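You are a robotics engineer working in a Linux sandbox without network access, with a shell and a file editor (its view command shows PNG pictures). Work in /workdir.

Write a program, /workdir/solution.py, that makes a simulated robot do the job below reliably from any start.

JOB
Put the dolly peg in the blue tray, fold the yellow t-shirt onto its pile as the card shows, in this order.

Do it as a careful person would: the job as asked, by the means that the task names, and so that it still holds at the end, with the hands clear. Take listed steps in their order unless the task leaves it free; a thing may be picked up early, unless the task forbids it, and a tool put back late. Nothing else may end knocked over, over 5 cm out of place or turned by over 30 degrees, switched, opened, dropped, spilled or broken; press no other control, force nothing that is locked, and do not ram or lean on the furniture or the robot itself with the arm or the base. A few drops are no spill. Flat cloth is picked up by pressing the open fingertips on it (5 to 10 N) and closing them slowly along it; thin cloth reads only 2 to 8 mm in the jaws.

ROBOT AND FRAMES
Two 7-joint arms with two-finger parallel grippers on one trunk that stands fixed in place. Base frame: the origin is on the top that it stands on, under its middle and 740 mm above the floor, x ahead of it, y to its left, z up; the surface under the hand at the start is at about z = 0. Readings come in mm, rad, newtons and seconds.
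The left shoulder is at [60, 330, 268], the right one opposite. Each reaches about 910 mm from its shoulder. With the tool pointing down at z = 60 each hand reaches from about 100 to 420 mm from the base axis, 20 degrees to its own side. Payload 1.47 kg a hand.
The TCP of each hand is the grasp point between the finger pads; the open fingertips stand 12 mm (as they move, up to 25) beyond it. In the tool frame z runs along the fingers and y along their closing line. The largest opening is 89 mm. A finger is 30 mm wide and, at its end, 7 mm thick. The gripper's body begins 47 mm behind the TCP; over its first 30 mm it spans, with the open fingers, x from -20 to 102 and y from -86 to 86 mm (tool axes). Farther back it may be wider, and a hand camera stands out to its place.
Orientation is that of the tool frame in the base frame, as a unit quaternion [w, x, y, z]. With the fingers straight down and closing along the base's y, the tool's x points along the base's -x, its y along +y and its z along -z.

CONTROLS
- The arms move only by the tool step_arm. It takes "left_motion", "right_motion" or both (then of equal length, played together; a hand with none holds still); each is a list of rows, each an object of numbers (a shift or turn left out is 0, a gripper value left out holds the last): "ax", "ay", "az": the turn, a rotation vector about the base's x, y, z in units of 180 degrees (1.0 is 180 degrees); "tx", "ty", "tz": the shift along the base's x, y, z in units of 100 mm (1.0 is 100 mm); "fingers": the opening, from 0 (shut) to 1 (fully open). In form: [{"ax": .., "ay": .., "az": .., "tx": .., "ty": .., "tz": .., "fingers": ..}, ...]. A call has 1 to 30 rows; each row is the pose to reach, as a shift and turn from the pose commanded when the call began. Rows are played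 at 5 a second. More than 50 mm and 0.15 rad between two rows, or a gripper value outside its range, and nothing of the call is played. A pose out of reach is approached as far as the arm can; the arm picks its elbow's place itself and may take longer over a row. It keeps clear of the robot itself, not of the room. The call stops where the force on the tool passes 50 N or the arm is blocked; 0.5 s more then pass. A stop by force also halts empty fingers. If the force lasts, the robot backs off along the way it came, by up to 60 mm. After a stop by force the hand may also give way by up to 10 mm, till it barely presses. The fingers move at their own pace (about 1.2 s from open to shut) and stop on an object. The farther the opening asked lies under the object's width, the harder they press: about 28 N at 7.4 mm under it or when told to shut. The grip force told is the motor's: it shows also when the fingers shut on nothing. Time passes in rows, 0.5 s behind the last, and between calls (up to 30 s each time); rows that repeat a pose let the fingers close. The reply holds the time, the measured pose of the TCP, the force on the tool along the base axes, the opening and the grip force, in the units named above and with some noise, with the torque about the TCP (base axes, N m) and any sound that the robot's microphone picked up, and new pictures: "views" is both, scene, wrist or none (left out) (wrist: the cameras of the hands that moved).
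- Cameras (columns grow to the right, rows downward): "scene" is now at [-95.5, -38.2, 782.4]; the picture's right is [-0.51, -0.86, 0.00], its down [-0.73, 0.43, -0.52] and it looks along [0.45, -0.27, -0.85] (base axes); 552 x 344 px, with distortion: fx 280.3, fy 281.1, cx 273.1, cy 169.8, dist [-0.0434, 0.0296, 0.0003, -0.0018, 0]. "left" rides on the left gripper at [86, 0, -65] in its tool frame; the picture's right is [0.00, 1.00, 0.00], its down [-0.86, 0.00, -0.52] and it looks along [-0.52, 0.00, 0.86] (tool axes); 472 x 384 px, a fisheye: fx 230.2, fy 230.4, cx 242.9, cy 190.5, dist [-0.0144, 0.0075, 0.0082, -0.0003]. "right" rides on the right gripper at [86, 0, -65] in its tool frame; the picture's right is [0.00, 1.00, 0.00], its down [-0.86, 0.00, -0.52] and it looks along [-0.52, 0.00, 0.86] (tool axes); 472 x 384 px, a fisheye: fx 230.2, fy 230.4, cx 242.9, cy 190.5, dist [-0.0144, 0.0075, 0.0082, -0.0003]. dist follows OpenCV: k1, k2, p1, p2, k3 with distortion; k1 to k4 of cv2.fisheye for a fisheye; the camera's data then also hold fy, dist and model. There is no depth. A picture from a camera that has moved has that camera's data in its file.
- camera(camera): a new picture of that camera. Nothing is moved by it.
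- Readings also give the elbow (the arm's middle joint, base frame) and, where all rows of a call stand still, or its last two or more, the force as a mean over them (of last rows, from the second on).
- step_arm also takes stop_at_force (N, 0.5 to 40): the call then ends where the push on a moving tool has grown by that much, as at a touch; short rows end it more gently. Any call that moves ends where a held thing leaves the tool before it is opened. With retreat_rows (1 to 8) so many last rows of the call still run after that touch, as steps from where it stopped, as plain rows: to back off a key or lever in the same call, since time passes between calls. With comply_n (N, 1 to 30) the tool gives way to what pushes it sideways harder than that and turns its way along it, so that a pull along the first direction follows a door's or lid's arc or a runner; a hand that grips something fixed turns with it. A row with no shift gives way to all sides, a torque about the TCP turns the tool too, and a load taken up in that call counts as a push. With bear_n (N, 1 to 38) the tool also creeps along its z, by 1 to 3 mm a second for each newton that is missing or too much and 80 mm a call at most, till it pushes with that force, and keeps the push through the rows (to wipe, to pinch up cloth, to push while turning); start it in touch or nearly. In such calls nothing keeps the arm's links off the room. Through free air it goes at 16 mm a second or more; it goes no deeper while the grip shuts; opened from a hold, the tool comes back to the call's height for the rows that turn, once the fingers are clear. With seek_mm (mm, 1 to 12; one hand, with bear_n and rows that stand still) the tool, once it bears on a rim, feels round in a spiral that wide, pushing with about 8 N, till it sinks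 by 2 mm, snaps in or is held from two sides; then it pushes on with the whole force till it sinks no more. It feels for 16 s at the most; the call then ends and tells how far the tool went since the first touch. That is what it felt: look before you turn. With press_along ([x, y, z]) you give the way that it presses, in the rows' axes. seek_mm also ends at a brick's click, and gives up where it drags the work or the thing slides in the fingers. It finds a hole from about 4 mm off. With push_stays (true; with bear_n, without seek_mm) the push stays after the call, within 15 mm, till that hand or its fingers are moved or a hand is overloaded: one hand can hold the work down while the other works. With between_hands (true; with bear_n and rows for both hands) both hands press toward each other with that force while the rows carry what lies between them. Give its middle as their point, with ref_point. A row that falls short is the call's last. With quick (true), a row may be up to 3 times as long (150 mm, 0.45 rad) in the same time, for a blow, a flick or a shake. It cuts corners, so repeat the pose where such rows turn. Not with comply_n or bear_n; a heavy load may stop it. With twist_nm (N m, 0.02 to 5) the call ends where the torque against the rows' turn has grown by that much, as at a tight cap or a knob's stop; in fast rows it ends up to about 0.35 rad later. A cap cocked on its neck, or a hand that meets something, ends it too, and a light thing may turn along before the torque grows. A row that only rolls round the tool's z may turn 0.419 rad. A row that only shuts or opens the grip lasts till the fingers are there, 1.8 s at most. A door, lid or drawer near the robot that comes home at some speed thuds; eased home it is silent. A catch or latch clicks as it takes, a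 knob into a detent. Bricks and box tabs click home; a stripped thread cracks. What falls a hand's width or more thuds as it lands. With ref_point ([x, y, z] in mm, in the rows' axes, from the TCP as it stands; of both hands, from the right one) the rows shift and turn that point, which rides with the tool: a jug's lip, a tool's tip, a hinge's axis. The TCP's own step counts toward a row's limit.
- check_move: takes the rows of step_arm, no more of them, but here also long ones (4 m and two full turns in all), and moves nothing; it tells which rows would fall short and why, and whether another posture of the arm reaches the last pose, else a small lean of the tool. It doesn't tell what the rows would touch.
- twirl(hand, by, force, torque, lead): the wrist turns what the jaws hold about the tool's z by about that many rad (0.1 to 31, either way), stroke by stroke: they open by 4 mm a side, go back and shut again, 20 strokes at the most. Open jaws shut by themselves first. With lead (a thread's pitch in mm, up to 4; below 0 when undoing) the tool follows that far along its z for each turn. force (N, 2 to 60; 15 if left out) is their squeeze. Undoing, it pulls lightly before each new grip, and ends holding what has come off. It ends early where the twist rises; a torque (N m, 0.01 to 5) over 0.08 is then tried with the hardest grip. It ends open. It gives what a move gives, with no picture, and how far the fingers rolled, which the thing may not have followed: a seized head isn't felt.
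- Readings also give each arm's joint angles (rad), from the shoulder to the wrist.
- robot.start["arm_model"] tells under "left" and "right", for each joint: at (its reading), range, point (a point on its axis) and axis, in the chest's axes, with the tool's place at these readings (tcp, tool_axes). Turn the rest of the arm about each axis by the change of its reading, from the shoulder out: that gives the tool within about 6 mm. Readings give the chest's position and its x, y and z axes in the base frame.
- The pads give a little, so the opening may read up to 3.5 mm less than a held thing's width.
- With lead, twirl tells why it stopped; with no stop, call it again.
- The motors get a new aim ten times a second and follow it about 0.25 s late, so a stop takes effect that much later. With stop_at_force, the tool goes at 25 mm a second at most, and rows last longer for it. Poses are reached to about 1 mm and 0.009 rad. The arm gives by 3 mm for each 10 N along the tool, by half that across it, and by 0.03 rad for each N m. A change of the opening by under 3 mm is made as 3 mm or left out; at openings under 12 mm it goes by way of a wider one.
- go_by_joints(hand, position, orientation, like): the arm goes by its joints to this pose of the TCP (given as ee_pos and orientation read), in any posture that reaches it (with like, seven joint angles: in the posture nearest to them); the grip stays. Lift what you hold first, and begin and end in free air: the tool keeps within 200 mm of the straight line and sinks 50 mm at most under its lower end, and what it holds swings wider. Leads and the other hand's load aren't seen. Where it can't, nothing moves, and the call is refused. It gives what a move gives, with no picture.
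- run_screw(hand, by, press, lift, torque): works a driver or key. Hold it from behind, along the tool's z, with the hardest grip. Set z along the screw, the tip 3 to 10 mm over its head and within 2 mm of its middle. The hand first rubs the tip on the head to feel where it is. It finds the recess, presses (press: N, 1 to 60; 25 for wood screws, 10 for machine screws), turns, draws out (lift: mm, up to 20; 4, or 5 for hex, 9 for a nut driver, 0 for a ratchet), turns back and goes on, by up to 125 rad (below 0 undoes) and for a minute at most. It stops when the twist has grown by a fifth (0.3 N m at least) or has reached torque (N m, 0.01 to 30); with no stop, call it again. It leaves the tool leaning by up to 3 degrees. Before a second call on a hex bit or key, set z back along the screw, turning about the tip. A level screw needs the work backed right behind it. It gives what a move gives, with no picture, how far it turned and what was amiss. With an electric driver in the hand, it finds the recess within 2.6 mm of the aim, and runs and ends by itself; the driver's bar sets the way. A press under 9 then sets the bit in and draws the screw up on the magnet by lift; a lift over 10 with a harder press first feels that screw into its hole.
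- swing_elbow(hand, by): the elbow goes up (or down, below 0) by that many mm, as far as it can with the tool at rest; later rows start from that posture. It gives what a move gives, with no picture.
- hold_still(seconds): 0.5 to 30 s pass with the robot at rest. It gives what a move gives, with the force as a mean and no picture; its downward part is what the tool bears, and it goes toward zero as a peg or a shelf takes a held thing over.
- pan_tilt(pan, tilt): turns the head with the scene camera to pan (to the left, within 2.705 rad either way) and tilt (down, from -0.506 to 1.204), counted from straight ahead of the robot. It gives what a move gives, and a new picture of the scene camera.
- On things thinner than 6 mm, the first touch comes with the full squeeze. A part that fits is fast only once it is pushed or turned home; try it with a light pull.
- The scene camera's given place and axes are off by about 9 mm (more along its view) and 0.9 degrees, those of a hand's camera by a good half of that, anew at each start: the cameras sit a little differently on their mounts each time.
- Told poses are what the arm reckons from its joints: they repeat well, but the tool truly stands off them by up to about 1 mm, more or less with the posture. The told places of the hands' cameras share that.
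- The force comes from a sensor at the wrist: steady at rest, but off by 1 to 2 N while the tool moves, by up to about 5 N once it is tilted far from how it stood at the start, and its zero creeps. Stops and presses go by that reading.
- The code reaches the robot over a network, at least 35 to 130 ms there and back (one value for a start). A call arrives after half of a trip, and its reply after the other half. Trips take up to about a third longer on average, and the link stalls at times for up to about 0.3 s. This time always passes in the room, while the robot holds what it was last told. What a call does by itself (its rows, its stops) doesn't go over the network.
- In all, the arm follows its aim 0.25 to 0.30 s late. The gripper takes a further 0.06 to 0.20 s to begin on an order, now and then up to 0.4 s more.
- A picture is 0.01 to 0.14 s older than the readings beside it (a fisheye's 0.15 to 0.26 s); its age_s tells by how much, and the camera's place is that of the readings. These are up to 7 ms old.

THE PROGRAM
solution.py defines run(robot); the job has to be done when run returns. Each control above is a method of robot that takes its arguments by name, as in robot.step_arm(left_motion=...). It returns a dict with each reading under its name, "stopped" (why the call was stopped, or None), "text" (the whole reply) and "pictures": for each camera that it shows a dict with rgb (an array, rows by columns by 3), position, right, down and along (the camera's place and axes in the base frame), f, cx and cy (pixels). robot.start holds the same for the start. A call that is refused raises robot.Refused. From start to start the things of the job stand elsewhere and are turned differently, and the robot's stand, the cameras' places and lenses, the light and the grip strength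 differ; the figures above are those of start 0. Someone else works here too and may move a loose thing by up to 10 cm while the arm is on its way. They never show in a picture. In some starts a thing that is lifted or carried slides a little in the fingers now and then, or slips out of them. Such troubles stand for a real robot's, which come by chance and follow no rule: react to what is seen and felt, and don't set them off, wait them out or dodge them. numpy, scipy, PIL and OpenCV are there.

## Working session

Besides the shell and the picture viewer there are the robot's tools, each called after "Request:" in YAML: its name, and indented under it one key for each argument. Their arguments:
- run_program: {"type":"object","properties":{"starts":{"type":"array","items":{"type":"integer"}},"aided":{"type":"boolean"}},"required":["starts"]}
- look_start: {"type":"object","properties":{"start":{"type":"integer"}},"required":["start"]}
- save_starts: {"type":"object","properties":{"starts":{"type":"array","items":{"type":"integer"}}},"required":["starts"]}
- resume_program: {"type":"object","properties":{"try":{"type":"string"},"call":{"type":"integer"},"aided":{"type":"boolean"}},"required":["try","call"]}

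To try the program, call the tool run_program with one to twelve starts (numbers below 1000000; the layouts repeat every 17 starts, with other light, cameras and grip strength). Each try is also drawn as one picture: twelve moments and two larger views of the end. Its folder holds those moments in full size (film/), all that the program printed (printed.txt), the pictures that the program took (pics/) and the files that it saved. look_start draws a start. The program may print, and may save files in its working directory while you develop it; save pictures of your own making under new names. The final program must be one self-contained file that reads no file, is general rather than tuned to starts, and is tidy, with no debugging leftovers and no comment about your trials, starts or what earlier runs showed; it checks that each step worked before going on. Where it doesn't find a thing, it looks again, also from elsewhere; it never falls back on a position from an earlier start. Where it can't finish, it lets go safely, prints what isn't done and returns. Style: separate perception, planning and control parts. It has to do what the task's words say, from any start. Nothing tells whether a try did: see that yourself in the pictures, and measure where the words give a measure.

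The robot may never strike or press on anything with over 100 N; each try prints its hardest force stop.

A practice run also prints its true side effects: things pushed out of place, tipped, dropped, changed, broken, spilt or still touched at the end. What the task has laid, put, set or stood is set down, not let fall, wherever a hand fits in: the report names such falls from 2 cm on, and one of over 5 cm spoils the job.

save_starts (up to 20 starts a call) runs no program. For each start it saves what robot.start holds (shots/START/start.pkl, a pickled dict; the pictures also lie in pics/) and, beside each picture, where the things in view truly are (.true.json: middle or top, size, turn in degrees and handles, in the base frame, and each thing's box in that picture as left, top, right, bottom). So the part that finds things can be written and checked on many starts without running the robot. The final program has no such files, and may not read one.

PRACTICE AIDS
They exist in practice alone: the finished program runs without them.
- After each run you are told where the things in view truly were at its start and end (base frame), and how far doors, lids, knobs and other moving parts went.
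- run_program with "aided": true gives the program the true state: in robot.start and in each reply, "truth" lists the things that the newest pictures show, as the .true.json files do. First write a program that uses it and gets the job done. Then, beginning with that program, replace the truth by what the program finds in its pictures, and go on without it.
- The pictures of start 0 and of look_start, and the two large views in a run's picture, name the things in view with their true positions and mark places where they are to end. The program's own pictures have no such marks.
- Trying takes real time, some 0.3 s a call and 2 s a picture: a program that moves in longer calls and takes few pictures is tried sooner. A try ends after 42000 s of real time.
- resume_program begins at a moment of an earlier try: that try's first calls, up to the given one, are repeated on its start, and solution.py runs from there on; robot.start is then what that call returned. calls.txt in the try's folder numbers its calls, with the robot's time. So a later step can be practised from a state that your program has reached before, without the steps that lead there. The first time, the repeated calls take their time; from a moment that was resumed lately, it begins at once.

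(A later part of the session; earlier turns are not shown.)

View /workdir/dev/m1.png

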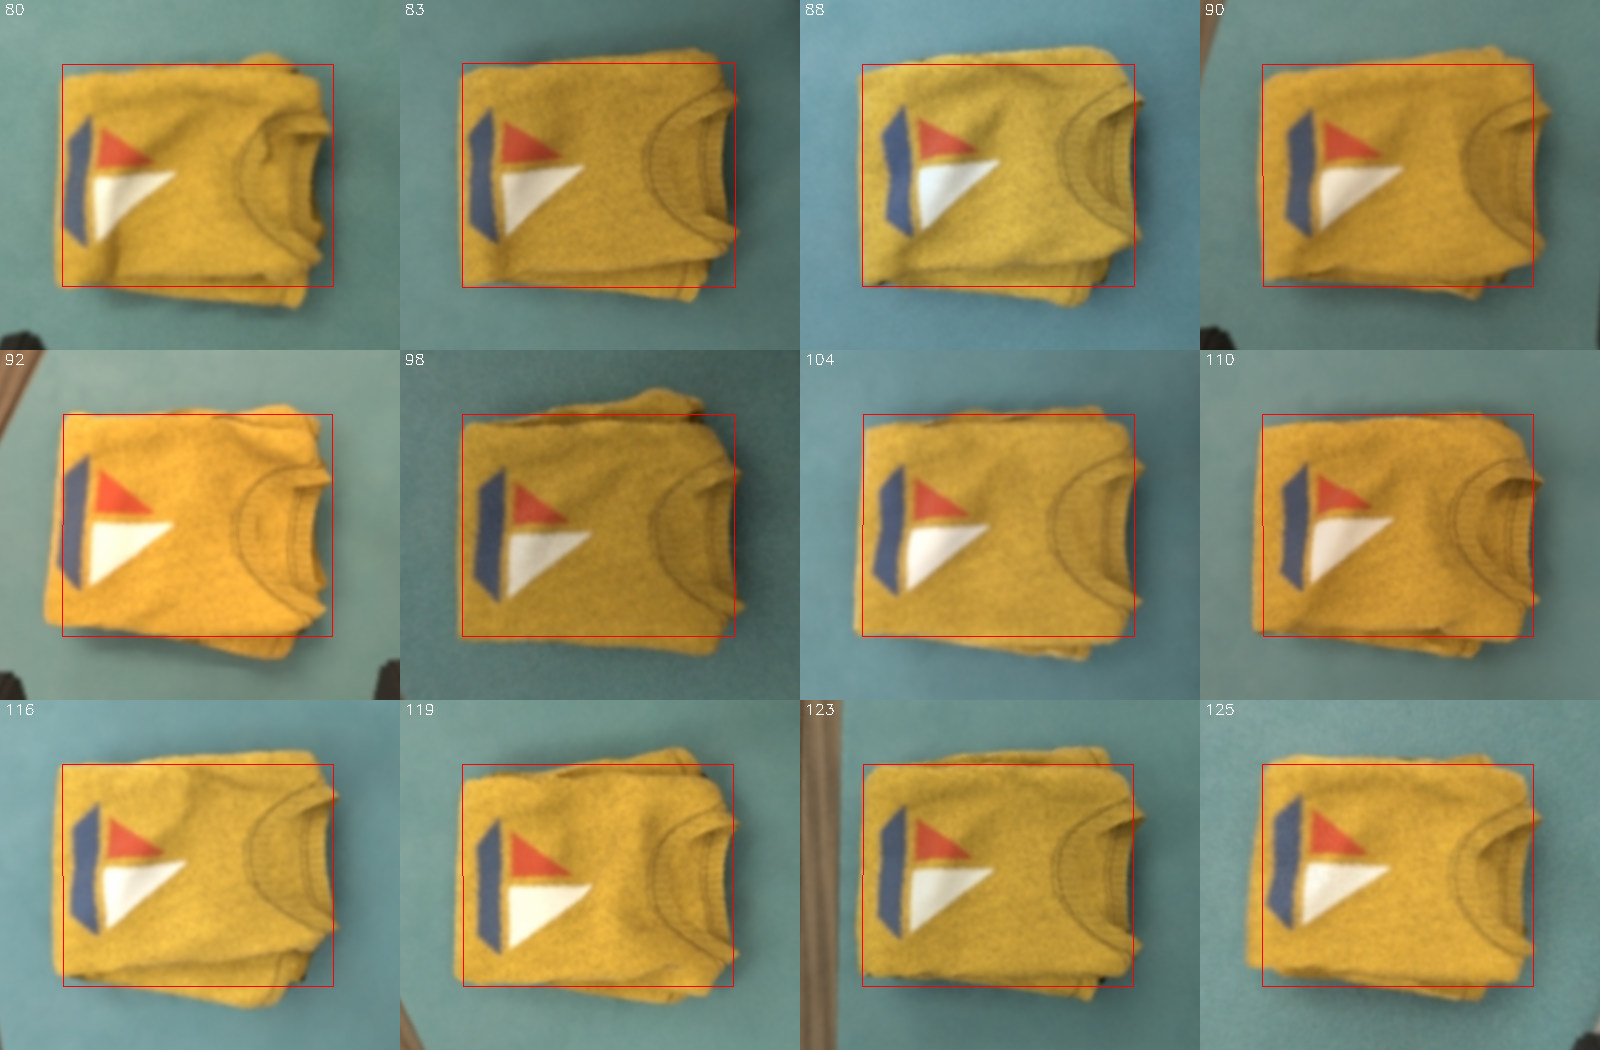

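```bash
cd /workdir; cat src/a_head.py src/b_percept.py
```

```text
"""Put the dolly peg in the blue tray, then fold the yellow t-shirt onto its pile.

All places are in the bench frame (mm): x runs along the bench from the tray toward the pile,
y toward the bench's free edge, z up from its top. Angles are in degrees about z.
"""
import math
from contextlib import suppress
from dataclasses import dataclass, replace

import cv2
import numpy as np
from scipy.interpolate import CubicHermiteSpline
from scipy.ndimage import gaussian_filter1d
from scipy.optimize import least_squares
from scipy.spatial import cKDTree
from scipy.spatial.transform import Rotation

BENCH = Rotation.from_euler('z', -45, degrees=True)   # turns bench axes into base axes
UP = np.array([0.0, 0.0, 1.0])
HANDS = ('left', 'right')


class Trouble(Exception):
    """A step could not be done."""


class NotSeen(Trouble):
    """A thing could not be made out in a picture."""


class Stopped(Trouble):
    """The robot ended a move early."""


class Declined(Stopped):
    """The robot refused a move or broke it off."""


class Missed(Trouble):
    """The cloth was not where the hands went for it."""


def heading(angle):
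    return np.array([math.cos(math.radians(angle)), math.sin(math.radians(angle)), 0.0])


def bearing(vector):
    return math.degrees(math.atan2(vector[1], vector[0]))


def nearest_turn(angle, near, period=360):
    """The angle, plus whole periods, that is closest to `near`."""
    return near + (angle - near + period / 2) % period - period / 2


def to_bench(vector):
    return BENCH.inv().apply(np.asarray(vector, float))


def tool_frame(reading, hand):
    """Place and rotation of a hand's TCP in the bench frame."""
    w, x, y, z = reading[hand + '_orientation']
    return to_bench(reading[hand + '_ee_pos']), BENCH.inv() * Rotation.from_quat([x, y, z, w])


@dataclass(frozen=True)
class Frame:
    """Axes on the bench top: `along` at the given angle, `across` to the left of it."""
    origin: np.ndarray
    angle: float

    @property
    def along(self):
        return heading(self.angle)

    @property
    def across(self):
        return heading(self.angle + 90)

    def point(self, along, across=0.0, z=0.0):
        return self.origin * [1, 1, 0] + along * self.along + across * self.across + z * UP

    def local(self, points):
        """(along, across) coordinates of bench points."""
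        offset = np.asarray(points)[..., :2] - self.origin[:2]
        return np.stack([offset @ self.along[:2], offset @ self.across[:2]], -1)


@dataclass(frozen=True)
class Box:
    """A rectangular thing. Its frame stands in the middle of one short edge and points along it."""
    frame: Frame
    length: float
    width: float
    top: float = 0.0

    @classmethod
    def around(cls, middle, angle, length, width, top):
        return cls(Frame(middle - length / 2 * heading(angle), angle), length, width, top)

    @property
    def middle(self):
        return self.frame.point(self.length / 2)

    @property
    def corners(self):
        return np.array([self.frame.point(along * self.length, across * self.width)
                         for along, across in ((0, -0.5), (1, -0.5), (1, 0.5), (0, 0.5))])

    def distance(self, points):
        """How far bench points lie outside the rectangle (below 0: inside)."""
        excess = np.abs(self.frame.local(points) - [self.length / 2, 0]) - [self.length / 2, self.width / 2]
        return np.linalg.norm(np.maximum(excess, 0), axis=-1) + np.minimum(excess.max(-1), 0)


@dataclass(frozen=True)
class Folded(Box):
    """The shirt folded to a rectangle. Its frame points to the collar end."""
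    flank: float = 0.0    # the offset of its outermost layer on the left, halfway along
    bulge: float = 0.0    # how much wider it is there than at its rear end, as when its halves lie askew


@dataclass(frozen=True)
class Shirt:
    """The spread shirt. Its frame stands in the middle of the hem and points to the collar."""
    frame: Frame
    length: float
    span: float          # from one sleeve's tip to the other
    shoulder: float      # how far from the hem the shoulder lies, at the line where the side is folded


@dataclass(frozen=True)
class HalfFolded:
    """The shirt with one side folded in. Its frame stands at the hem end of that fold and runs along it."""
    frame: Frame
    length: float
    hem_corner: np.ndarray
    sleeve_tip: np.ndarray


# ================================================================ perception

MAP_ORIGIN = np.array([-50.0, -250.0])    # the top views cover the bench at 1 mm to a pixel
MAP_SIZE = (1250, 700)
MOUNT_ERROR = np.array([5, 5, 5, 0.01, 0.01, 0.01])    # how far a camera may sit off its told place (mm, rad)
CLOTH_TOP = 2.0
SIZE_SLACK = 50    # a shirt that is this far off the size it should have has not taken its fold


def disc(radius):
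    return cv2.getStructuringElement(cv2.MORPH_ELLIPSE, (2 * radius + 1,) * 2)


def grown(mask, by):
    return cv2.dilate(mask.astype(np.uint8), disc(by)) > 0


def opened(mask, by):
    return cv2.morphologyEx(mask.astype(np.uint8), cv2.MORPH_OPEN, disc(by)) > 0


def closed(mask, by):
    return cv2.morphologyEx(mask.astype(np.uint8), cv2.MORPH_CLOSE, disc(by)) > 0


def area(outline):
    return cv2.contourArea(outline.astype(np.float32))


def centre_of(outline):
    moments = cv2.moments(outline.astype(np.float32))
    return np.array([moments['m10'], moments['m01'], 0]) / moments['m00']


def normals_of(outline):
    tangents = np.roll(outline, -4, 0) - np.roll(outline, 4, 0)
    return tangents[:, ::-1] * [-1, 1] / (np.linalg.norm(tangents, axis=1, keepdims=True) + 1e-9)


class Picture:
    """A picture of a hand's fisheye camera; `mount` corrects the camera's told place and axes."""

    def __init__(self, shot, mount):
        self.shot = shot
        told = to_bench([shot['right'], shot['down'], shot['along']])
        self.position = to_bench(shot['position']) + mount[:3] @ told
        self.axes = Rotation.from_rotvec(mount[3:]).as_matrix() @ told

    def rays(self, points, z):
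        """Directions, in the camera's axes, to these points at the height z."""
        return (np.insert(points[..., :2], 2, z, axis=-1) - self.position) @ self.axes.T

    def ground(self, rays, z):
        """Where rays meet the height z."""
        ways = rays @ self.axes
        return self.position[:2] + ways[..., :2] * (z - self.position[2]) / ways[..., 2:]

    def colours(self, points, z):
        """Colours of the points at the height z; black where they are out of view."""
        rays, shot = self.rays(points, z), self.shot
        off_axis = np.hypot(rays[..., 0], rays[..., 1]) + 1e-9
        angle = np.arctan2(off_axis, rays[..., 2])
        scale = angle * np.polyval([*shot['dist'][::-1], 1], angle ** 2) / off_axis
        columns = np.where(angle < 1.02, shot['f'] * rays[..., 0] * scale + shot['cx'], -9)
        rows = shot['fy'] * rays[..., 1] * scale + shot['cy']
        smooth = cv2.GaussianBlur(shot['rgb'].astype(np.float32), (0, 0), 0.6)
        return cv2.remap(smooth, columns.astype(np.float32), rows.astype(np.float32), cv2.INTER_LINEAR)


class TopView:
    """A picture laid out on the plane at the height z, and sorted by colour."""

    def __init__(self, picture, z):
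        self.picture, self.z = picture, z
        grid = np.stack(np.meshgrid(*map(np.arange, MAP_SIZE)), -1) + MAP_ORIGIN
        colours = picture.colours(grid, z) + 1
        red, green, blue = colours.transpose(2, 0, 1)
        teal = (green > 1.12 * red) & (blue > 0.85 * green) & (blue < 1.1 * green) & (green > 50)
        if teal.sum() < 3000:
            raise NotSeen('the bench is not in view')
        bench = np.median(colours[teal], axis=0)
        red, green, blue = (colours / bench).transpose(2, 0, 1)
        self.lit = colours.max(-1) > 0.42 * bench[1]
        self.yellowness = (green - blue) / (green + blue) * self.lit
        self.warmth = (red - green) / (red + green) * self.lit
        self.bench = self.lit & (np.abs(self.yellowness) < 0.07) & (np.abs(self.warmth) < 0.06)
        self.cool = blue > 0.85 * red
        self.yellow = opened((self.yellowness > 0.3) & (self.warmth > 0.1), 3)
        self.cloth = grown(self.yellow, 5) & (self.yellowness > 0.16)

    @staticmethod
    def outlines(mask, least):
        """Outlines of the mask's patches with at least this area, the largest first."""
        contours = cv2.findContours(mask.astype(np.uint8), cv2.RETR_EXTERNAL, cv2.CHAIN_APPROX_NONE)[0]
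        return [gaussian_filter1d(contour[:, 0] + MAP_ORIGIN, 1.5, axis=0, mode='wrap')
                for contour in sorted(contours, key=cv2.contourArea, reverse=True) if cv2.contourArea(contour) >= least]

    @staticmethod
    def region(outline):
        mask = np.zeros(MAP_SIZE[::-1], np.uint8)
        return cv2.fillPoly(mask, [np.rint(outline[:, :2] - MAP_ORIGIN).astype(np.int32)], 1) > 0

    @staticmethod
    def at(mask, points):
        cells = np.clip(np.rint(points[..., :2] - MAP_ORIGIN).astype(int), 0, np.array(MAP_SIZE) - 1)
        return mask[cells[..., 1], cells[..., 0]]

    def hull(self, points):
        """The convex outline round these points."""
        return self.outlines(self.region(cv2.convexHull(points[:, :2].astype(np.float32))[:, 0]), 0)[0]

    def hidden_by(self, box):
        """The part of the view that a box covers."""
        lid = self.picture.ground(self.picture.rays(box.corners, box.top), self.z)
        return grown(self.region(self.hull(np.vstack([lid, box.corners[:, :2]]))), 8)

    def cloth_near(self, place, least, pile=None):
        """Outline of the piece of yellow cloth that is nearest to a place."""
        mask = self.cloth if pile is None else opened(self.cloth & ~self.hidden_by(pile), 3)
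        pieces = self.outlines(mask, least)
        if not pieces:
            raise NotSeen('no yellow cloth is in view')
        return min(pieces, key=lambda piece: np.linalg.norm((centre_of(piece) - place)[:2]))

    def free_edges(self, outline):
        """Which of an outline's points border on something that is seen, so that they are true edges."""
        return self.at(self.lit, outline + 9 * normals_of(outline))

    def whole(self, outline, name):
        if self.free_edges(outline).mean() < 0.95:
            raise NotSeen(f'the {name} is partly hidden')
        return outline

    def print_in(self, outline, least=800):
        """Middle of the print on a piece of cloth, or None if it shows none."""
        inside = ~grown(~self.region(outline), 6)
        rows, columns = np.nonzero(opened(inside & self.lit & ~self.bench & (self.yellowness < 0.12), 4))
        return np.array([*(MAP_ORIGIN + [columns.mean(), rows.mean()]), 0]) if len(rows) > least else None


def fit_mount(pictures):
    """The camera's mounting error that brings several pictures of the spread shirt into line."""
    rays = []
    for picture in pictures:
        view = TopView(picture, CLOTH_TOP)
        outline = spread_outline(view)
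        rays.append(picture.rays(outline[view.at(view.bench, outline + 9 * normals_of(outline))], CLOTH_TOP))

    def misfit(scaled):
        first, *others = [Picture(picture.shot, scaled * MOUNT_ERROR).ground(seen, CLOTH_TOP)
                          for picture, seen in zip(pictures, rays)]
        points = np.vstack(others)[::3]
        nearest = cKDTree(first).query(points)[1]
        gaps = np.sum((points - first[nearest]) * normals_of(first)[nearest], axis=1)
        return np.r_[np.arcsinh(gaps) / 3, scaled]

    return least_squares(misfit, np.zeros(6), max_nfev=40).x * MOUNT_ERROR


def height_of(pictures, points, z):
    """The true height of a spot that two pictures show at these points of the plane z."""
    gaps = [np.subtract(*[picture.ground(picture.rays(point, z), level) for picture, point in zip(pictures, points)])
            for level in (z, z + 1)]
    slope = gaps[1] - gaps[0]
    return z - gaps[0] @ slope / (slope @ slope)


def fit_edge(along, across):
    """Offset and slope of the straight line through most of these points."""
    if len(along) < 25:
        raise NotSeen('an edge of the cloth is missing')
    return least_squares(lambda line: line[0] + line[1] * along - across, [np.median(across), 0], loss='soft_l1').x


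def side_line(frame, outline, side, start, end):
    """The outline's left (1) or right (-1) edge between two stations, as offset and slope in the frame."""
    along, across = frame.local(outline).T
    chosen = (along > start) & (along < end) & (side * normals_of(outline) @ frame.across[:2] > 0.7)
    return fit_edge(along[chosen], across[chosen])


def end_station(frame, outline, side, low, high):
    """Where the outline's front (1) or rear (-1) end lies, between two offsets across the frame."""
    along, across = frame.local(outline).T
    chosen = (across > low) & (across < high) & (side * normals_of(outline) @ frame.along[:2] > 0.5)
    if chosen.sum() < 5:
        raise NotSeen('an end of the cloth is missing')
    return float(np.median(along[chosen]))


def flanks(across):
    """The right and the left edge of a part of an outline, from its points' offsets."""
    right, left = across[across < 0], across[across > 0]
    if min(len(right), len(left)) < 5:
        raise NotSeen('a side of the cloth is missing')
    return np.percentile(right, 30), np.percentile(left, 70)


def fit_box(outline, angle, top=0.0, straight=(0.1, 0.85)):
    """The rectangle that fits an outline which points roughly at this angle; its sides are straight in the given part."""
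    frame = Frame(centre_of(outline), angle)
    for _ in range(3):
        along = frame.local(outline)[:, 0]
        stations = along.min() + np.ptp(along) * np.array(straight)
        left, right = (side_line(frame, outline, side, *stations) for side in (1, -1))
        width = left[0] - right[0] + (left[1] - right[1]) * stations.mean()
        frame = Frame(frame.point(0, (left[0] + right[0]) / 2), frame.angle + math.degrees((left[1] + right[1]) / 2))
    rear = end_station(frame, outline, -1, -0.4 * width, 0.4 * width)
    return Box(Frame(frame.point(rear), frame.angle), frame.local(outline)[:, 0].max() - rear, width, top)


def enclosing_box(outline, top):
    (x, y), sides, angle = cv2.minAreaRect(outline.astype(np.float32))
    angle += 90 * (sides[1] > sides[0])
    return Box.around(np.array([x, y, 0]), angle, max(sides), min(sides), top)


def find_tray(picture):
    view = TopView(picture, 22)
    for outline in view.outlines(opened(closed((view.yellowness < -0.11) & (view.warmth < 0.03), 4), 5), 7000):
        tray = enclosing_box(outline, 30)
        if 120 < tray.length < 200 and 80 < tray.width < 140:
            return tray
    raise NotSeen('the blue tray is not in view')


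def find_peg(picture, z=8.0):
    """The patch of bare wood that has the shape of a dolly peg and lies on the bench, in the tray or on cloth."""
    view = TopView(picture, z)
    dyed = view.yellowness > (0.82 * np.median(view.yellowness[view.yellow]) if view.yellow.sum() > 5000 else 0.36)
    pegs = []
    for outline in view.outlines(opened(closed((view.warmth > 0.12) & ~opened(dyed, 3), 2), 3), 700):
        around = outline + 10 * normals_of(outline)
        peg = enclosing_box(outline, z + 8 + 4 * (view.at(view.cloth, around).mean() > 0.3))
        if (85 < peg.length < 115 and 9 < peg.width < 34 and area(outline) > 0.6 * peg.length * peg.width
                and np.median(view.warmth[view.region(outline)]) > 0.19 and view.at(view.cool | view.cloth, around).mean() > 0.8):
            pegs.append(peg)
    if not pegs:
        raise NotSeen('the dolly peg is not in view')
    return min(pegs, key=lambda peg: abs(peg.length - 100) + abs(peg.width - 16))


def spread_outline(view):
    pieces = view.outlines(view.cloth, 30000)
    if not pieces:
        raise NotSeen('the spread shirt is not in view')
    return pieces[0]


def find_shirt(picture, fold_line):
    """The spread shirt, face up."""
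    view = TopView(picture, CLOTH_TOP)
    outline = view.whole(spread_outline(view), 'shirt')
    mark = view.print_in(outline)
    if mark is None:
        raise NotSeen('the shirt shows no print')
    body = fit_box(outline, bearing(mark - centre_of(outline)), straight=(0.05, 0.5))
    shoulder = end_station(body.frame, outline, 1, fold_line, fold_line + 24)
    return Shirt(body.frame, body.length, np.ptp(body.frame.local(outline)[:, 1]), shoulder)


def find_printed(picture, z, near=None):
    """A folded shirt that lies collar side up at the height z, and the middle of its print."""
    view = TopView(picture, z)
    hulls = [hull for hull in map(view.hull, view.outlines(view.cloth, 15000)) if area(hull) < 70000]
    pieces = [(piece, mark) for piece, mark in zip(hulls, map(view.print_in, hulls)) if mark is not None]
    if not pieces:
        raise NotSeen('the pile is not in view')
    piece, mark = pieces[0] if near is None else min(pieces, key=lambda found: np.linalg.norm(found[1] - near))
    return fit_box(piece, bearing(centre_of(piece) - mark), z), mark


def find_half_folded(picture, expected, pile):
    """The shirt, face down with one side folded in, where it lies about as the box `expected`."""
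    view = TopView(picture, CLOTH_TOP + 2)
    outline = view.whole(view.cloth_near(expected.middle, 50000, pile), 'shirt')
    offset, slope = side_line(expected.frame, outline, -1, 40, expected.length - 70)
    frame = Frame(expected.frame.point(0, offset), expected.frame.angle + math.degrees(slope))
    along, across = frame.local(outline).T
    hem = end_station(frame, outline, -1, 20, expected.width)
    if view.print_in(outline, 2500) is not None or abs(along.max() - hem - expected.length) > SIZE_SLACK:
        raise NotSeen('the shirt does not lie flat and face down')
    offset, slope = side_line(frame, outline, 1, hem + 15, hem + 120)
    far = offset + slope * hem
    far_hem = end_station(frame, outline, -1, far - 50, far - 10)
    if abs(far_hem - hem) > SIZE_SLACK:
        raise NotSeen('the hem does not lie straight')
    tip = frame.point(along[np.argmax(across)], across.max())
    return HalfFolded(Frame(frame.point(hem), frame.angle), expected.length, frame.point(far_hem, far), tip)


def find_folded(picture, expected, pile, collar_up=False):
    """The shirt, folded to a rectangle that lies about as the box `expected`."""
    view = TopView(picture, expected.top)
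    outline = view.whole(view.cloth_near(expected.middle, 20000, pile), 'shirt')
    hull = view.hull(outline)
    box = fit_box(hull if expected.length < 300 else outline, expected.frame.angle, expected.top)
    along, across = box.frame.local(outline).T
    if max(abs(box.length - expected.length), abs(np.ptp(across) - expected.width)) > SIZE_SLACK:
        raise NotSeen('the shirt is not folded to the size it should have')
    if (view.print_in(hull, 2500) is not None) != collar_up:
        raise NotSeen('the shirt shows the wrong side')
    middle, rear = flanks(across[np.abs(along - 0.55 * box.length) < 35]), flanks(across[np.abs(along - 24) < 12])
    return Folded(box.frame, box.length, box.width, box.top, middle[1], np.ptp(middle) - np.ptp(rear))


def cloth_shift(before, after, place):
    """How far, at least, the cloth's edges near a place have moved between two pictures."""
    first, second = TopView(before, place[2]), TopView(after, place[2])
    near = first.region(np.array([place + 120 * heading(angle) for angle in range(0, 360, 20)]))
    swapped = near & (first.cloth & second.bench | first.bench & second.cloth)
    return 2 * float(cv2.distanceTransform(swapped.astype(np.uint8), cv2.DIST_L2, 3).max())
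```

```bash
cd /workdir; cat src/d_control.py; cat dev/mk.sh; diff dev/old036/c_plan.py src/c_plan.py; ls dev/old03*; diff dev/clean034.py dev/clean036.py
```

```text
# ================================================================ control

FINGER_REACH = 24      # the nearly shut fingertips stand this far beyond the TCP
FULL_GAP = 89
NEARLY_SHUT = 14       # the opening from which a pinch is shut in one go
PRESS = 8              # newtons with which the fingertips bear on the cloth
STEEPEST_SCOOP = math.radians(20)
CALL_ROWS = 4
WRIST_REACH = 633      # farthest that the wrist is sent from the shoulder
WRIST_ROOM = 350       # nearest that a raised wrist is sent to it


class Arm:
    """Kinematics of one arm, in the bench frame."""

    def __init__(self, start, hand):
        model, chest = start['arm_model'][hand], np.array(start['chest position'])
        self.rest = np.array(model['at'])
        self.limits = np.array(model['range'])
        self.points = to_bench(np.array(model['point']) + chest)
        self.axes = to_bench(model['axis'])
        self.tcp = to_bench(np.array(model['tcp']) + chest)
        self.tool = BENCH.inv() * Rotation.from_matrix(np.array(model['tool_axes']).T)
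        self.shoulder = np.append(self.points[0, :2], chest[2])

    def forward(self, joints):
        """TCP, tool rotation and the joints' points and axes at these joint angles."""
        turns = Rotation.from_rotvec(self.axes * (joints - self.rest)[:, None]).as_matrix()
        turn, shift, points, axes = np.eye(3), np.zeros(3), [], []
        for point, axis, own in zip(self.points, self.axes, turns):
            points.append(turn @ point + shift)
            axes.append(turn @ axis)
            shift = shift + turn @ (point - own @ point)
            turn = turn @ own
        return turn @ self.tcp + shift, Rotation.from_matrix(turn) * self.tool, np.array(points), np.array(axes)

    def posture(self, tcp, rotation):
        """Joint angles for a tool frame, with the elbow up."""
        joints = np.array([0.0, 0.2, 0.0, 2.0, 0.0, 0.9, 0.0])
        here = bearing(self.forward(joints)[0] - self.shoulder)
        joints[0] = math.radians(nearest_turn(bearing(tcp - self.shoulder) - here, 0))
        left_over = (self.forward(joints)[1].inv() * rotation).as_rotvec()[2]
        joints[6] = np.clip(left_over, *self.limits[6])
        free = np.arange(7) != 2
        for _ in range(25):
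            place, turn, points, axes = self.forward(joints)
            error = np.r_[(tcp - place) / 300, (rotation * turn.inv()).as_rotvec()]
            jacobian = np.vstack([np.cross(axes, place - points).T / 300, axes.T])[:, free]
            change = np.linalg.solve(jacobian.T @ jacobian + 1e-3 * np.eye(6), jacobian.T @ error)
            joints[free] += change / max(1.0, np.abs(change).max() / 0.4)
            if np.abs(change).max() < 1e-3:
                break
        joints[6] = nearest_turn(joints[6], 0, 2 * math.pi)
        return np.clip(joints, *self.limits.T)

    def frame(self, pose):
        """TCP and rotation for a pose, leaned outward as the reach demands, or inward to keep the elbow off the wall."""
        upright = Rotation.from_euler('yz', [180, pose.yaw], degrees=True)
        wanted = Rotation.from_rotvec(np.radians(np.cross(pose.lean, UP))) * upright
        outward = np.cross(heading(bearing(pose.tip - self.shoulder)), UP)
        extra = 0
        for _ in range(70):
            rotation = Rotation.from_rotvec(math.radians(extra) * outward) * wanted
            x, y, z = rotation.as_matrix().T
            tcp = pose.tip - FINGER_REACH * z + UP * (15 * abs(x[2]) + (7 + (pose.gap or 0) / 2) * abs(y[2]))
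            wrist = tcp - 247 * z - self.shoulder
            radial = wrist - z * (wrist @ z)
            if np.linalg.norm(wrist - 76 * radial / np.linalg.norm(radial)) > WRIST_REACH - 25 * (pose.brink is not None):
                extra += 1
            elif np.linalg.norm(wrist[:2]) < min(WRIST_ROOM, WRIST_ROOM - 60 + 0.6 * pose.tip[2]):
                extra -= 1
            else:
                break
        return tcp, rotation

    def lean(self, pose):
        """The lean that the hand really takes in a pose."""
        return np.degrees(np.arcsin(self.frame(pose)[1].apply(UP) * [1, 1, 0]))


class Rig:
    """Moves the hands and takes pictures."""

    def __init__(self, robot):
        self.robot = robot
        self.reading = robot.start
        self.arms = {hand: Arm(robot.start, hand) for hand in HANDS}

    def width(self, hand):
        return self.reading[hand + '_width']

    def tip(self, hand):
        tcp, rotation = tool_frame(self.reading, hand)
        return tcp + rotation.apply([0, 0, FINGER_REACH])

    def _call(self, control, **arguments):
        try:
            self.reading = control(**arguments)
        except self.robot.Refused as refusal:
            self.reading = self.robot.hold_still(seconds=0.5)
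            raise Declined(f'a move was refused ({refusal})')
        if self.reading['stopped'] and 'left the tool' not in self.reading['stopped']:    # the jaws' width tells of losses
            raise Stopped(f'a move was stopped ({self.reading["stopped"]})')

    def _rows(self, hand, track):
        here, turned = tool_frame(self.reading, hand)
        rows = []
        for tcp, rotation, gap in track:
            shift = BENCH.apply(tcp - here) / 100
            turn = BENCH.apply((rotation * turned.inv()).as_rotvec()) / math.pi
            rows.append(dict(zip(('tx', 'ty', 'tz', 'ax', 'ay', 'az'), map(float, (*shift, *turn)))))
            if gap is not None:
                rows[-1]['fingers'] = float(gap) / FULL_GAP
        return rows

    def _play(self, tracks, **options):
        """Plays, for each hand, a list of (tcp, rotation, gap)."""
        motions = {hand + '_motion': self._rows(hand, track) for hand, track in tracks.items()}
        self._call(self.robot.step_arm, **motions, **options)

    def _spaced(self, ways, step):
        """Tracks from where the hands are through their lists of (tcp, rotation, gap), with rows close enough to be played."""
        frames = {hand: [tool_frame(self.reading, hand), *way] for hand, way in ways.items()}
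        tracks = {hand: [] for hand in ways}
        for leg in range(len(next(iter(ways.values())))):
            changes = {hand: (frame[leg + 1][0] - frame[leg][0], (frame[leg + 1][1] * frame[leg][1].inv()).as_rotvec())
                       for hand, frame in frames.items()}
            rows = max(math.ceil(max(np.linalg.norm(shift) / step, np.linalg.norm(turn) / 0.13, 1) - 0.05)
                       for shift, turn in changes.values())
            for hand, (shift, turn) in changes.items():
                tcp, rotation = frames[hand][leg][:2]
                tracks[hand] += [(tcp + shift * part, Rotation.from_rotvec(turn * part) * rotation, ways[hand][leg][2])
                                 for part in np.arange(1, rows + 1) / rows]
        return tracks

    def _follow(self, ways, step=40.0):
        """Plays long ways in several calls, and goes on from where a call ends early."""
        early = 0
        while any(ways.values()):
            tracks = self._spaced(ways, step)
            count = len(next(iter(tracks.values())))
            part = {hand: track[:math.ceil(count / math.ceil(count / CALL_ROWS))] for hand, track in tracks.items()}
            with suppress(Declined):
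                self._play(part)
            misses = np.max([[np.linalg.norm(row[0] - tool_frame(self.reading, hand)[0]) for row in track]
                             for hand, track in part.items()], axis=0)
            done = len(misses) if misses[-1] < 10 else int(np.argmin(misses)) + (misses.min() < 4)
            early += misses[-1] >= 10
            if early > 3:
                raise Stopped('a hand could not follow its way')
            ways = {hand: track[done:] for hand, track in tracks.items()}

    def move(self, paths, step=40.0):
        """Takes the hands together through their lists of poses, `step` mm to a row at most."""
        self._follow({hand: [(*self.arms[hand].frame(pose), pose.gap) for pose in path] for hand, path in paths.items()}, step)

    def _sunk(self, hand, depth, gap=None):
        tcp, rotation = tool_frame(self.reading, hand)
        return tcp - depth * UP, rotation, gap

    def lower(self, hands, by):
        """Lets hands down slowly, till they touch."""
        with suppress(Stopped):
            self._play({hand: [self._sunk(hand, depth) for depth in np.linspace(0, by, 7)[1:]] for hand in hands}, stop_at_force=3)

    def travel(self, hand, pose):
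        """Takes an empty hand through free air to a pose, in a posture with the elbow up."""
        tcp, rotation = self.arms[hand].frame(pose)
        x, y, z, w = (BENCH * rotation).as_quat().tolist()
        self._call(self.robot.go_by_joints, hand=hand, position=BENCH.apply(tcp).tolist(), orientation=[w, x, y, z],
                   like=self.arms[hand].posture(tcp, rotation).tolist())

    def let_go(self):
        """Sets down what the hands hold and raises them clear of all things on the bench."""
        holding = [hand for hand in HANDS if self.reading[hand + '_gripper_force'] > 5 and self.width(hand) > 0.7]
        if holding:
            height = min(self.tip(hand)[2] for hand in holding)
            if height > 75:
                self._follow({hand: [self._sunk(hand, height - 70)] for hand in holding})
            self.lower(holding, min(height, 70) - 6)
            self.set_gaps(dict.fromkeys(holding, 40))
        for hand in HANDS:
            if self.tip(hand)[2] < 110:
                self._follow({hand: [self._sunk(hand, -rise) for rise in (20, 50, 100)]})

    def photograph(self, hand='right'):
        self._call(self.robot.hold_still, seconds=0.5)
        return self.robot.camera(camera=hand)['pictures'][hand]

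    def set_gaps(self, gaps):
        self._play({hand: [self._sunk(hand, 0, gap)] for hand, gap in gaps.items()})

    def _press(self, tracks):
        with suppress(Declined):
            self._play(tracks, bear_n=PRESS, press_along=[0, 0, -1])

    def _closing_line(self, hand, toward):
        line = tool_frame(self.reading, hand)[1].apply([0, 1, 0])
        return line * np.sign(line @ toward)

    def _thickness_under(self, hand, brink):
        """The height of the cloth that the inner fingertip presses on."""
        corner = 15 * abs(tool_frame(self.reading, hand)[1].apply([1, 0, 0])[2])
        return self.tip(hand)[2] - self._closing_line(hand, brink)[2] * self.width(hand) / 2 - corner

    def _astride(self, hand, brink, step, gap):
        """TCP and rotation that keep, at this opening, one fingertip on the bench and the other `step` mm higher."""
        tcp, rotation = tool_frame(self.reading, hand)
        if brink is None:
            return tcp, rotation
        line = self._closing_line(hand, brink)
        tilt = min(math.atan2(step, gap + 7), STEEPEST_SCOOP) + math.asin(line[2])
        turn = Rotation.from_rotvec(tilt * np.cross(UP, heading(bearing(line))))
        pivot = self.tip(hand) - line * gap / 2 * (self.width(hand) < gap + 2)
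        return pivot + turn.apply(tcp - pivot), turn * rotation

    def _closing_row(self, hand, pose, step, gap):
        """A row that shuts the jaws to this opening and keeps their press, though the fingers reach farther as they shut."""
        tcp, rotation = self._astride(hand, pose.brink, step, gap)
        if pose.anchor is not None:
            tcp = tcp + heading(bearing(self._closing_line(hand, pose.anchor))) * (self.width(hand) - gap) / 2
        farther = 13 * (self.width(hand) ** 2 - gap ** 2) / FULL_GAP ** 2
        too_deep = np.clip((self.reading[hand + '_force'][2] - PRESS) / 4, -1.5, 1.5)
        return tcp + (0.8 * farther + too_deep) * UP, rotation, gap

    def pinch(self, poses):
        """Presses the open fingertips on the cloth and shuts them along it, step by step."""
        self.move({hand: [pose.moved(35 * UP), pose.moved(3 * UP)] for hand, pose in poses.items()}, step=45)
        self._press({hand: [self._sunk(hand, 0, pose.gap)] * 3 for hand, pose in poses.items()})
        if min(self.reading[hand + '_force'][2] for hand in poses) < PRESS / 2:
            self._press({hand: [self._sunk(hand, 0)] * 2 for hand in poses})
        steps = {hand: self._thickness_under(hand, pose.brink) for hand, pose in poses.items() if pose.brink is not None}
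        if steps:
            self._press(self._spaced({hand: [(*self._astride(hand, pose.brink, steps.get(hand), pose.gap), None)]
                                      for hand, pose in poses.items()}, 10))
        calls = math.ceil(max(pose.gap - NEARLY_SHUT for pose in poses.values()) / 9.5)
        for part in np.linspace(1, 0, calls + 1)[1:]:
            with suppress(Declined):
                self._play({hand: [self._closing_row(hand, pose, steps.get(hand), NEARLY_SHUT + part * (pose.gap - NEARLY_SHUT))]
                            for hand, pose in poses.items()})
        with suppress(Declined):
            self._play({hand: [self._sunk(hand, depth, 0) for depth in (1.1, 1.3, 1.5)] for hand in poses})
#!/bin/bash
cd /workdir/dev; cat ../src/a_head.py ../src/b_percept.py ../src/c_plan.py ../src/d_control.py ../src/e_job.py "$@" > ../solution.py
dev/old030:
a_head.py
b_percept.py
c_plan.py
d_control.py
e_job.py

dev/old031:
a_head.py
b_percept.py
c_plan.py
d_control.py
e_job.py

dev/old033:
a_head.py
b_percept.py
c_plan.py
d_control.py
e_job.py

dev/old034:
a_head.py
b_percept.py
c_plan.py
d_control.py
e_job.py

dev/old035:
a_head.py
b_percept.py
c_plan.py
d_control.py
e_job.py

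dev/old036:
a_head.py
b_percept.py
c_plan.py
d_control.py
e_job.py
458c458
< LEFT_REACH = 805       # how far from its shoulder the left hand can lay cloth down
---
> LEFT_REACH = 800       # how far from its shoulder the left hand can lay cloth down
466c466
< HEM_DRIFT = 6          # the carried hem drifts to the right by this much
---
> HEM_DRIFT = 8          # the hem drifts to the right by this much as it is carried and the packet is turned over
479c479
<     anchored: bool = False      # in such a pinch the inner fingertip stays in place, so that no layer is dragged
---
>     anchor: np.ndarray = None   # the way to the fingertip that stays in place in a pinch, so that no layer is dragged
630c630
<     gap, hanging = 51, packet.length - 18
---
>     gap, hanging = 45, packet.length - 28
636c636
<     grips = {hand: replace(path[0], gap=gap) for hand, path in both([(frame, gap / 2 - 6, 6, 4)]).items()}
---
>     grips = {hand: replace(path[0], gap=gap, anchor=frame.along) for hand, path in both([(frame, gap / 2 - 6, 6, 4)]).items()}
643c643
<     release = {hand: sweep_off(path[-1], last.along, 34, 36, 10) for hand, path in lay.items()}
---
>     release = {hand: sweep_off(path[-1], last.along, 34, 41, 10) for hand, path in lay.items()}
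652c652
<     middle = frame.point(pile.length / 2 - 5 - 0.55 * along, -0.3 * across)
---
>     middle = frame.point(pile.length / 2 - 7 - 0.55 * along, -0.3 * across)
663c663
<     gather = STACK_GATHER + float(np.clip(0.8 * (packet.bulge - 14), 0, 10))
---
>     gather = float(np.clip(packet.bulge + 17, STACK_GATHER, 56))
665c665
<     grip = grip.moved(4 * UP, brink=heading(first), anchored=True)
---
>     grip = grip.moved(4 * UP, brink=heading(first), anchor=-heading(first))
667c667
<     hanging, reach = packet.width - gather / 2 - 36, packet.width - gather + 3
---
>     hanging, reach = packet.width - gather / 2 - 36, packet.width - 0.7 * gather - 6
882c882
<     def _closing_line(self, hand, brink):
---
>     def _closing_line(self, hand, toward):
884c884
<         return line * np.sign(line @ brink)
---
>         return line * np.sign(line @ toward)
905,906c905,906
<         if pose.anchored:
<             tcp = tcp - pose.brink * (self.width(hand) - gap) / 2
---
>         if pose.anchor is not None:
>             tcp = tcp + heading(bearing(self._closing_line(hand, pose.anchor))) * (self.width(hand) - gap) / 2
1128c1128
<         length = self.pile.length + 1
---
>         length = self.pile.length - 2
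```

```bash
cd /workdir; cmp solution.py dev/clean036.py && echo same; grep -n "^HEM_DRIFT" src/c_plan.py solution.py; ls runs | tail -3
```

```text
same
src/c_plan.py:14:HEM_DRIFT = 8          # the hem drifts to the right by this much as it is carried and the packet is turned over
solution.py:466:HEM_DRIFT = 8          # the hem drifts to the right by this much as it is carried and the packet is turned over
036_start90
036_start92
036_start98
```

```bash
cd /workdir; sed -i 's/^HEM_DRIFT = 8 /HEM_DRIFT = 5 /' src/c_plan.py; cd dev; ./mk.sh; cp ../solution.py clean037.py; diff clean036.py clean037.py; python -m py_compile ../solution.py && echo ok; ls ../runs | grep -E "start(137|111|129|113|84|114|100|105|115|133|126|121)$"
```

```text
466c466
< HEM_DRIFT = 8          # the hem drifts to the right by this much as it is carried and the packet is turned over
---
> HEM_DRIFT = 5          # the hem drifts to the right by this much as it is carried and the packet is turned over
ok
```

```bash
cd /workdir; cmp solution.py dev/clean037.py && echo same037; ls runs | grep -c '^037'
```

```text
same037
0
```

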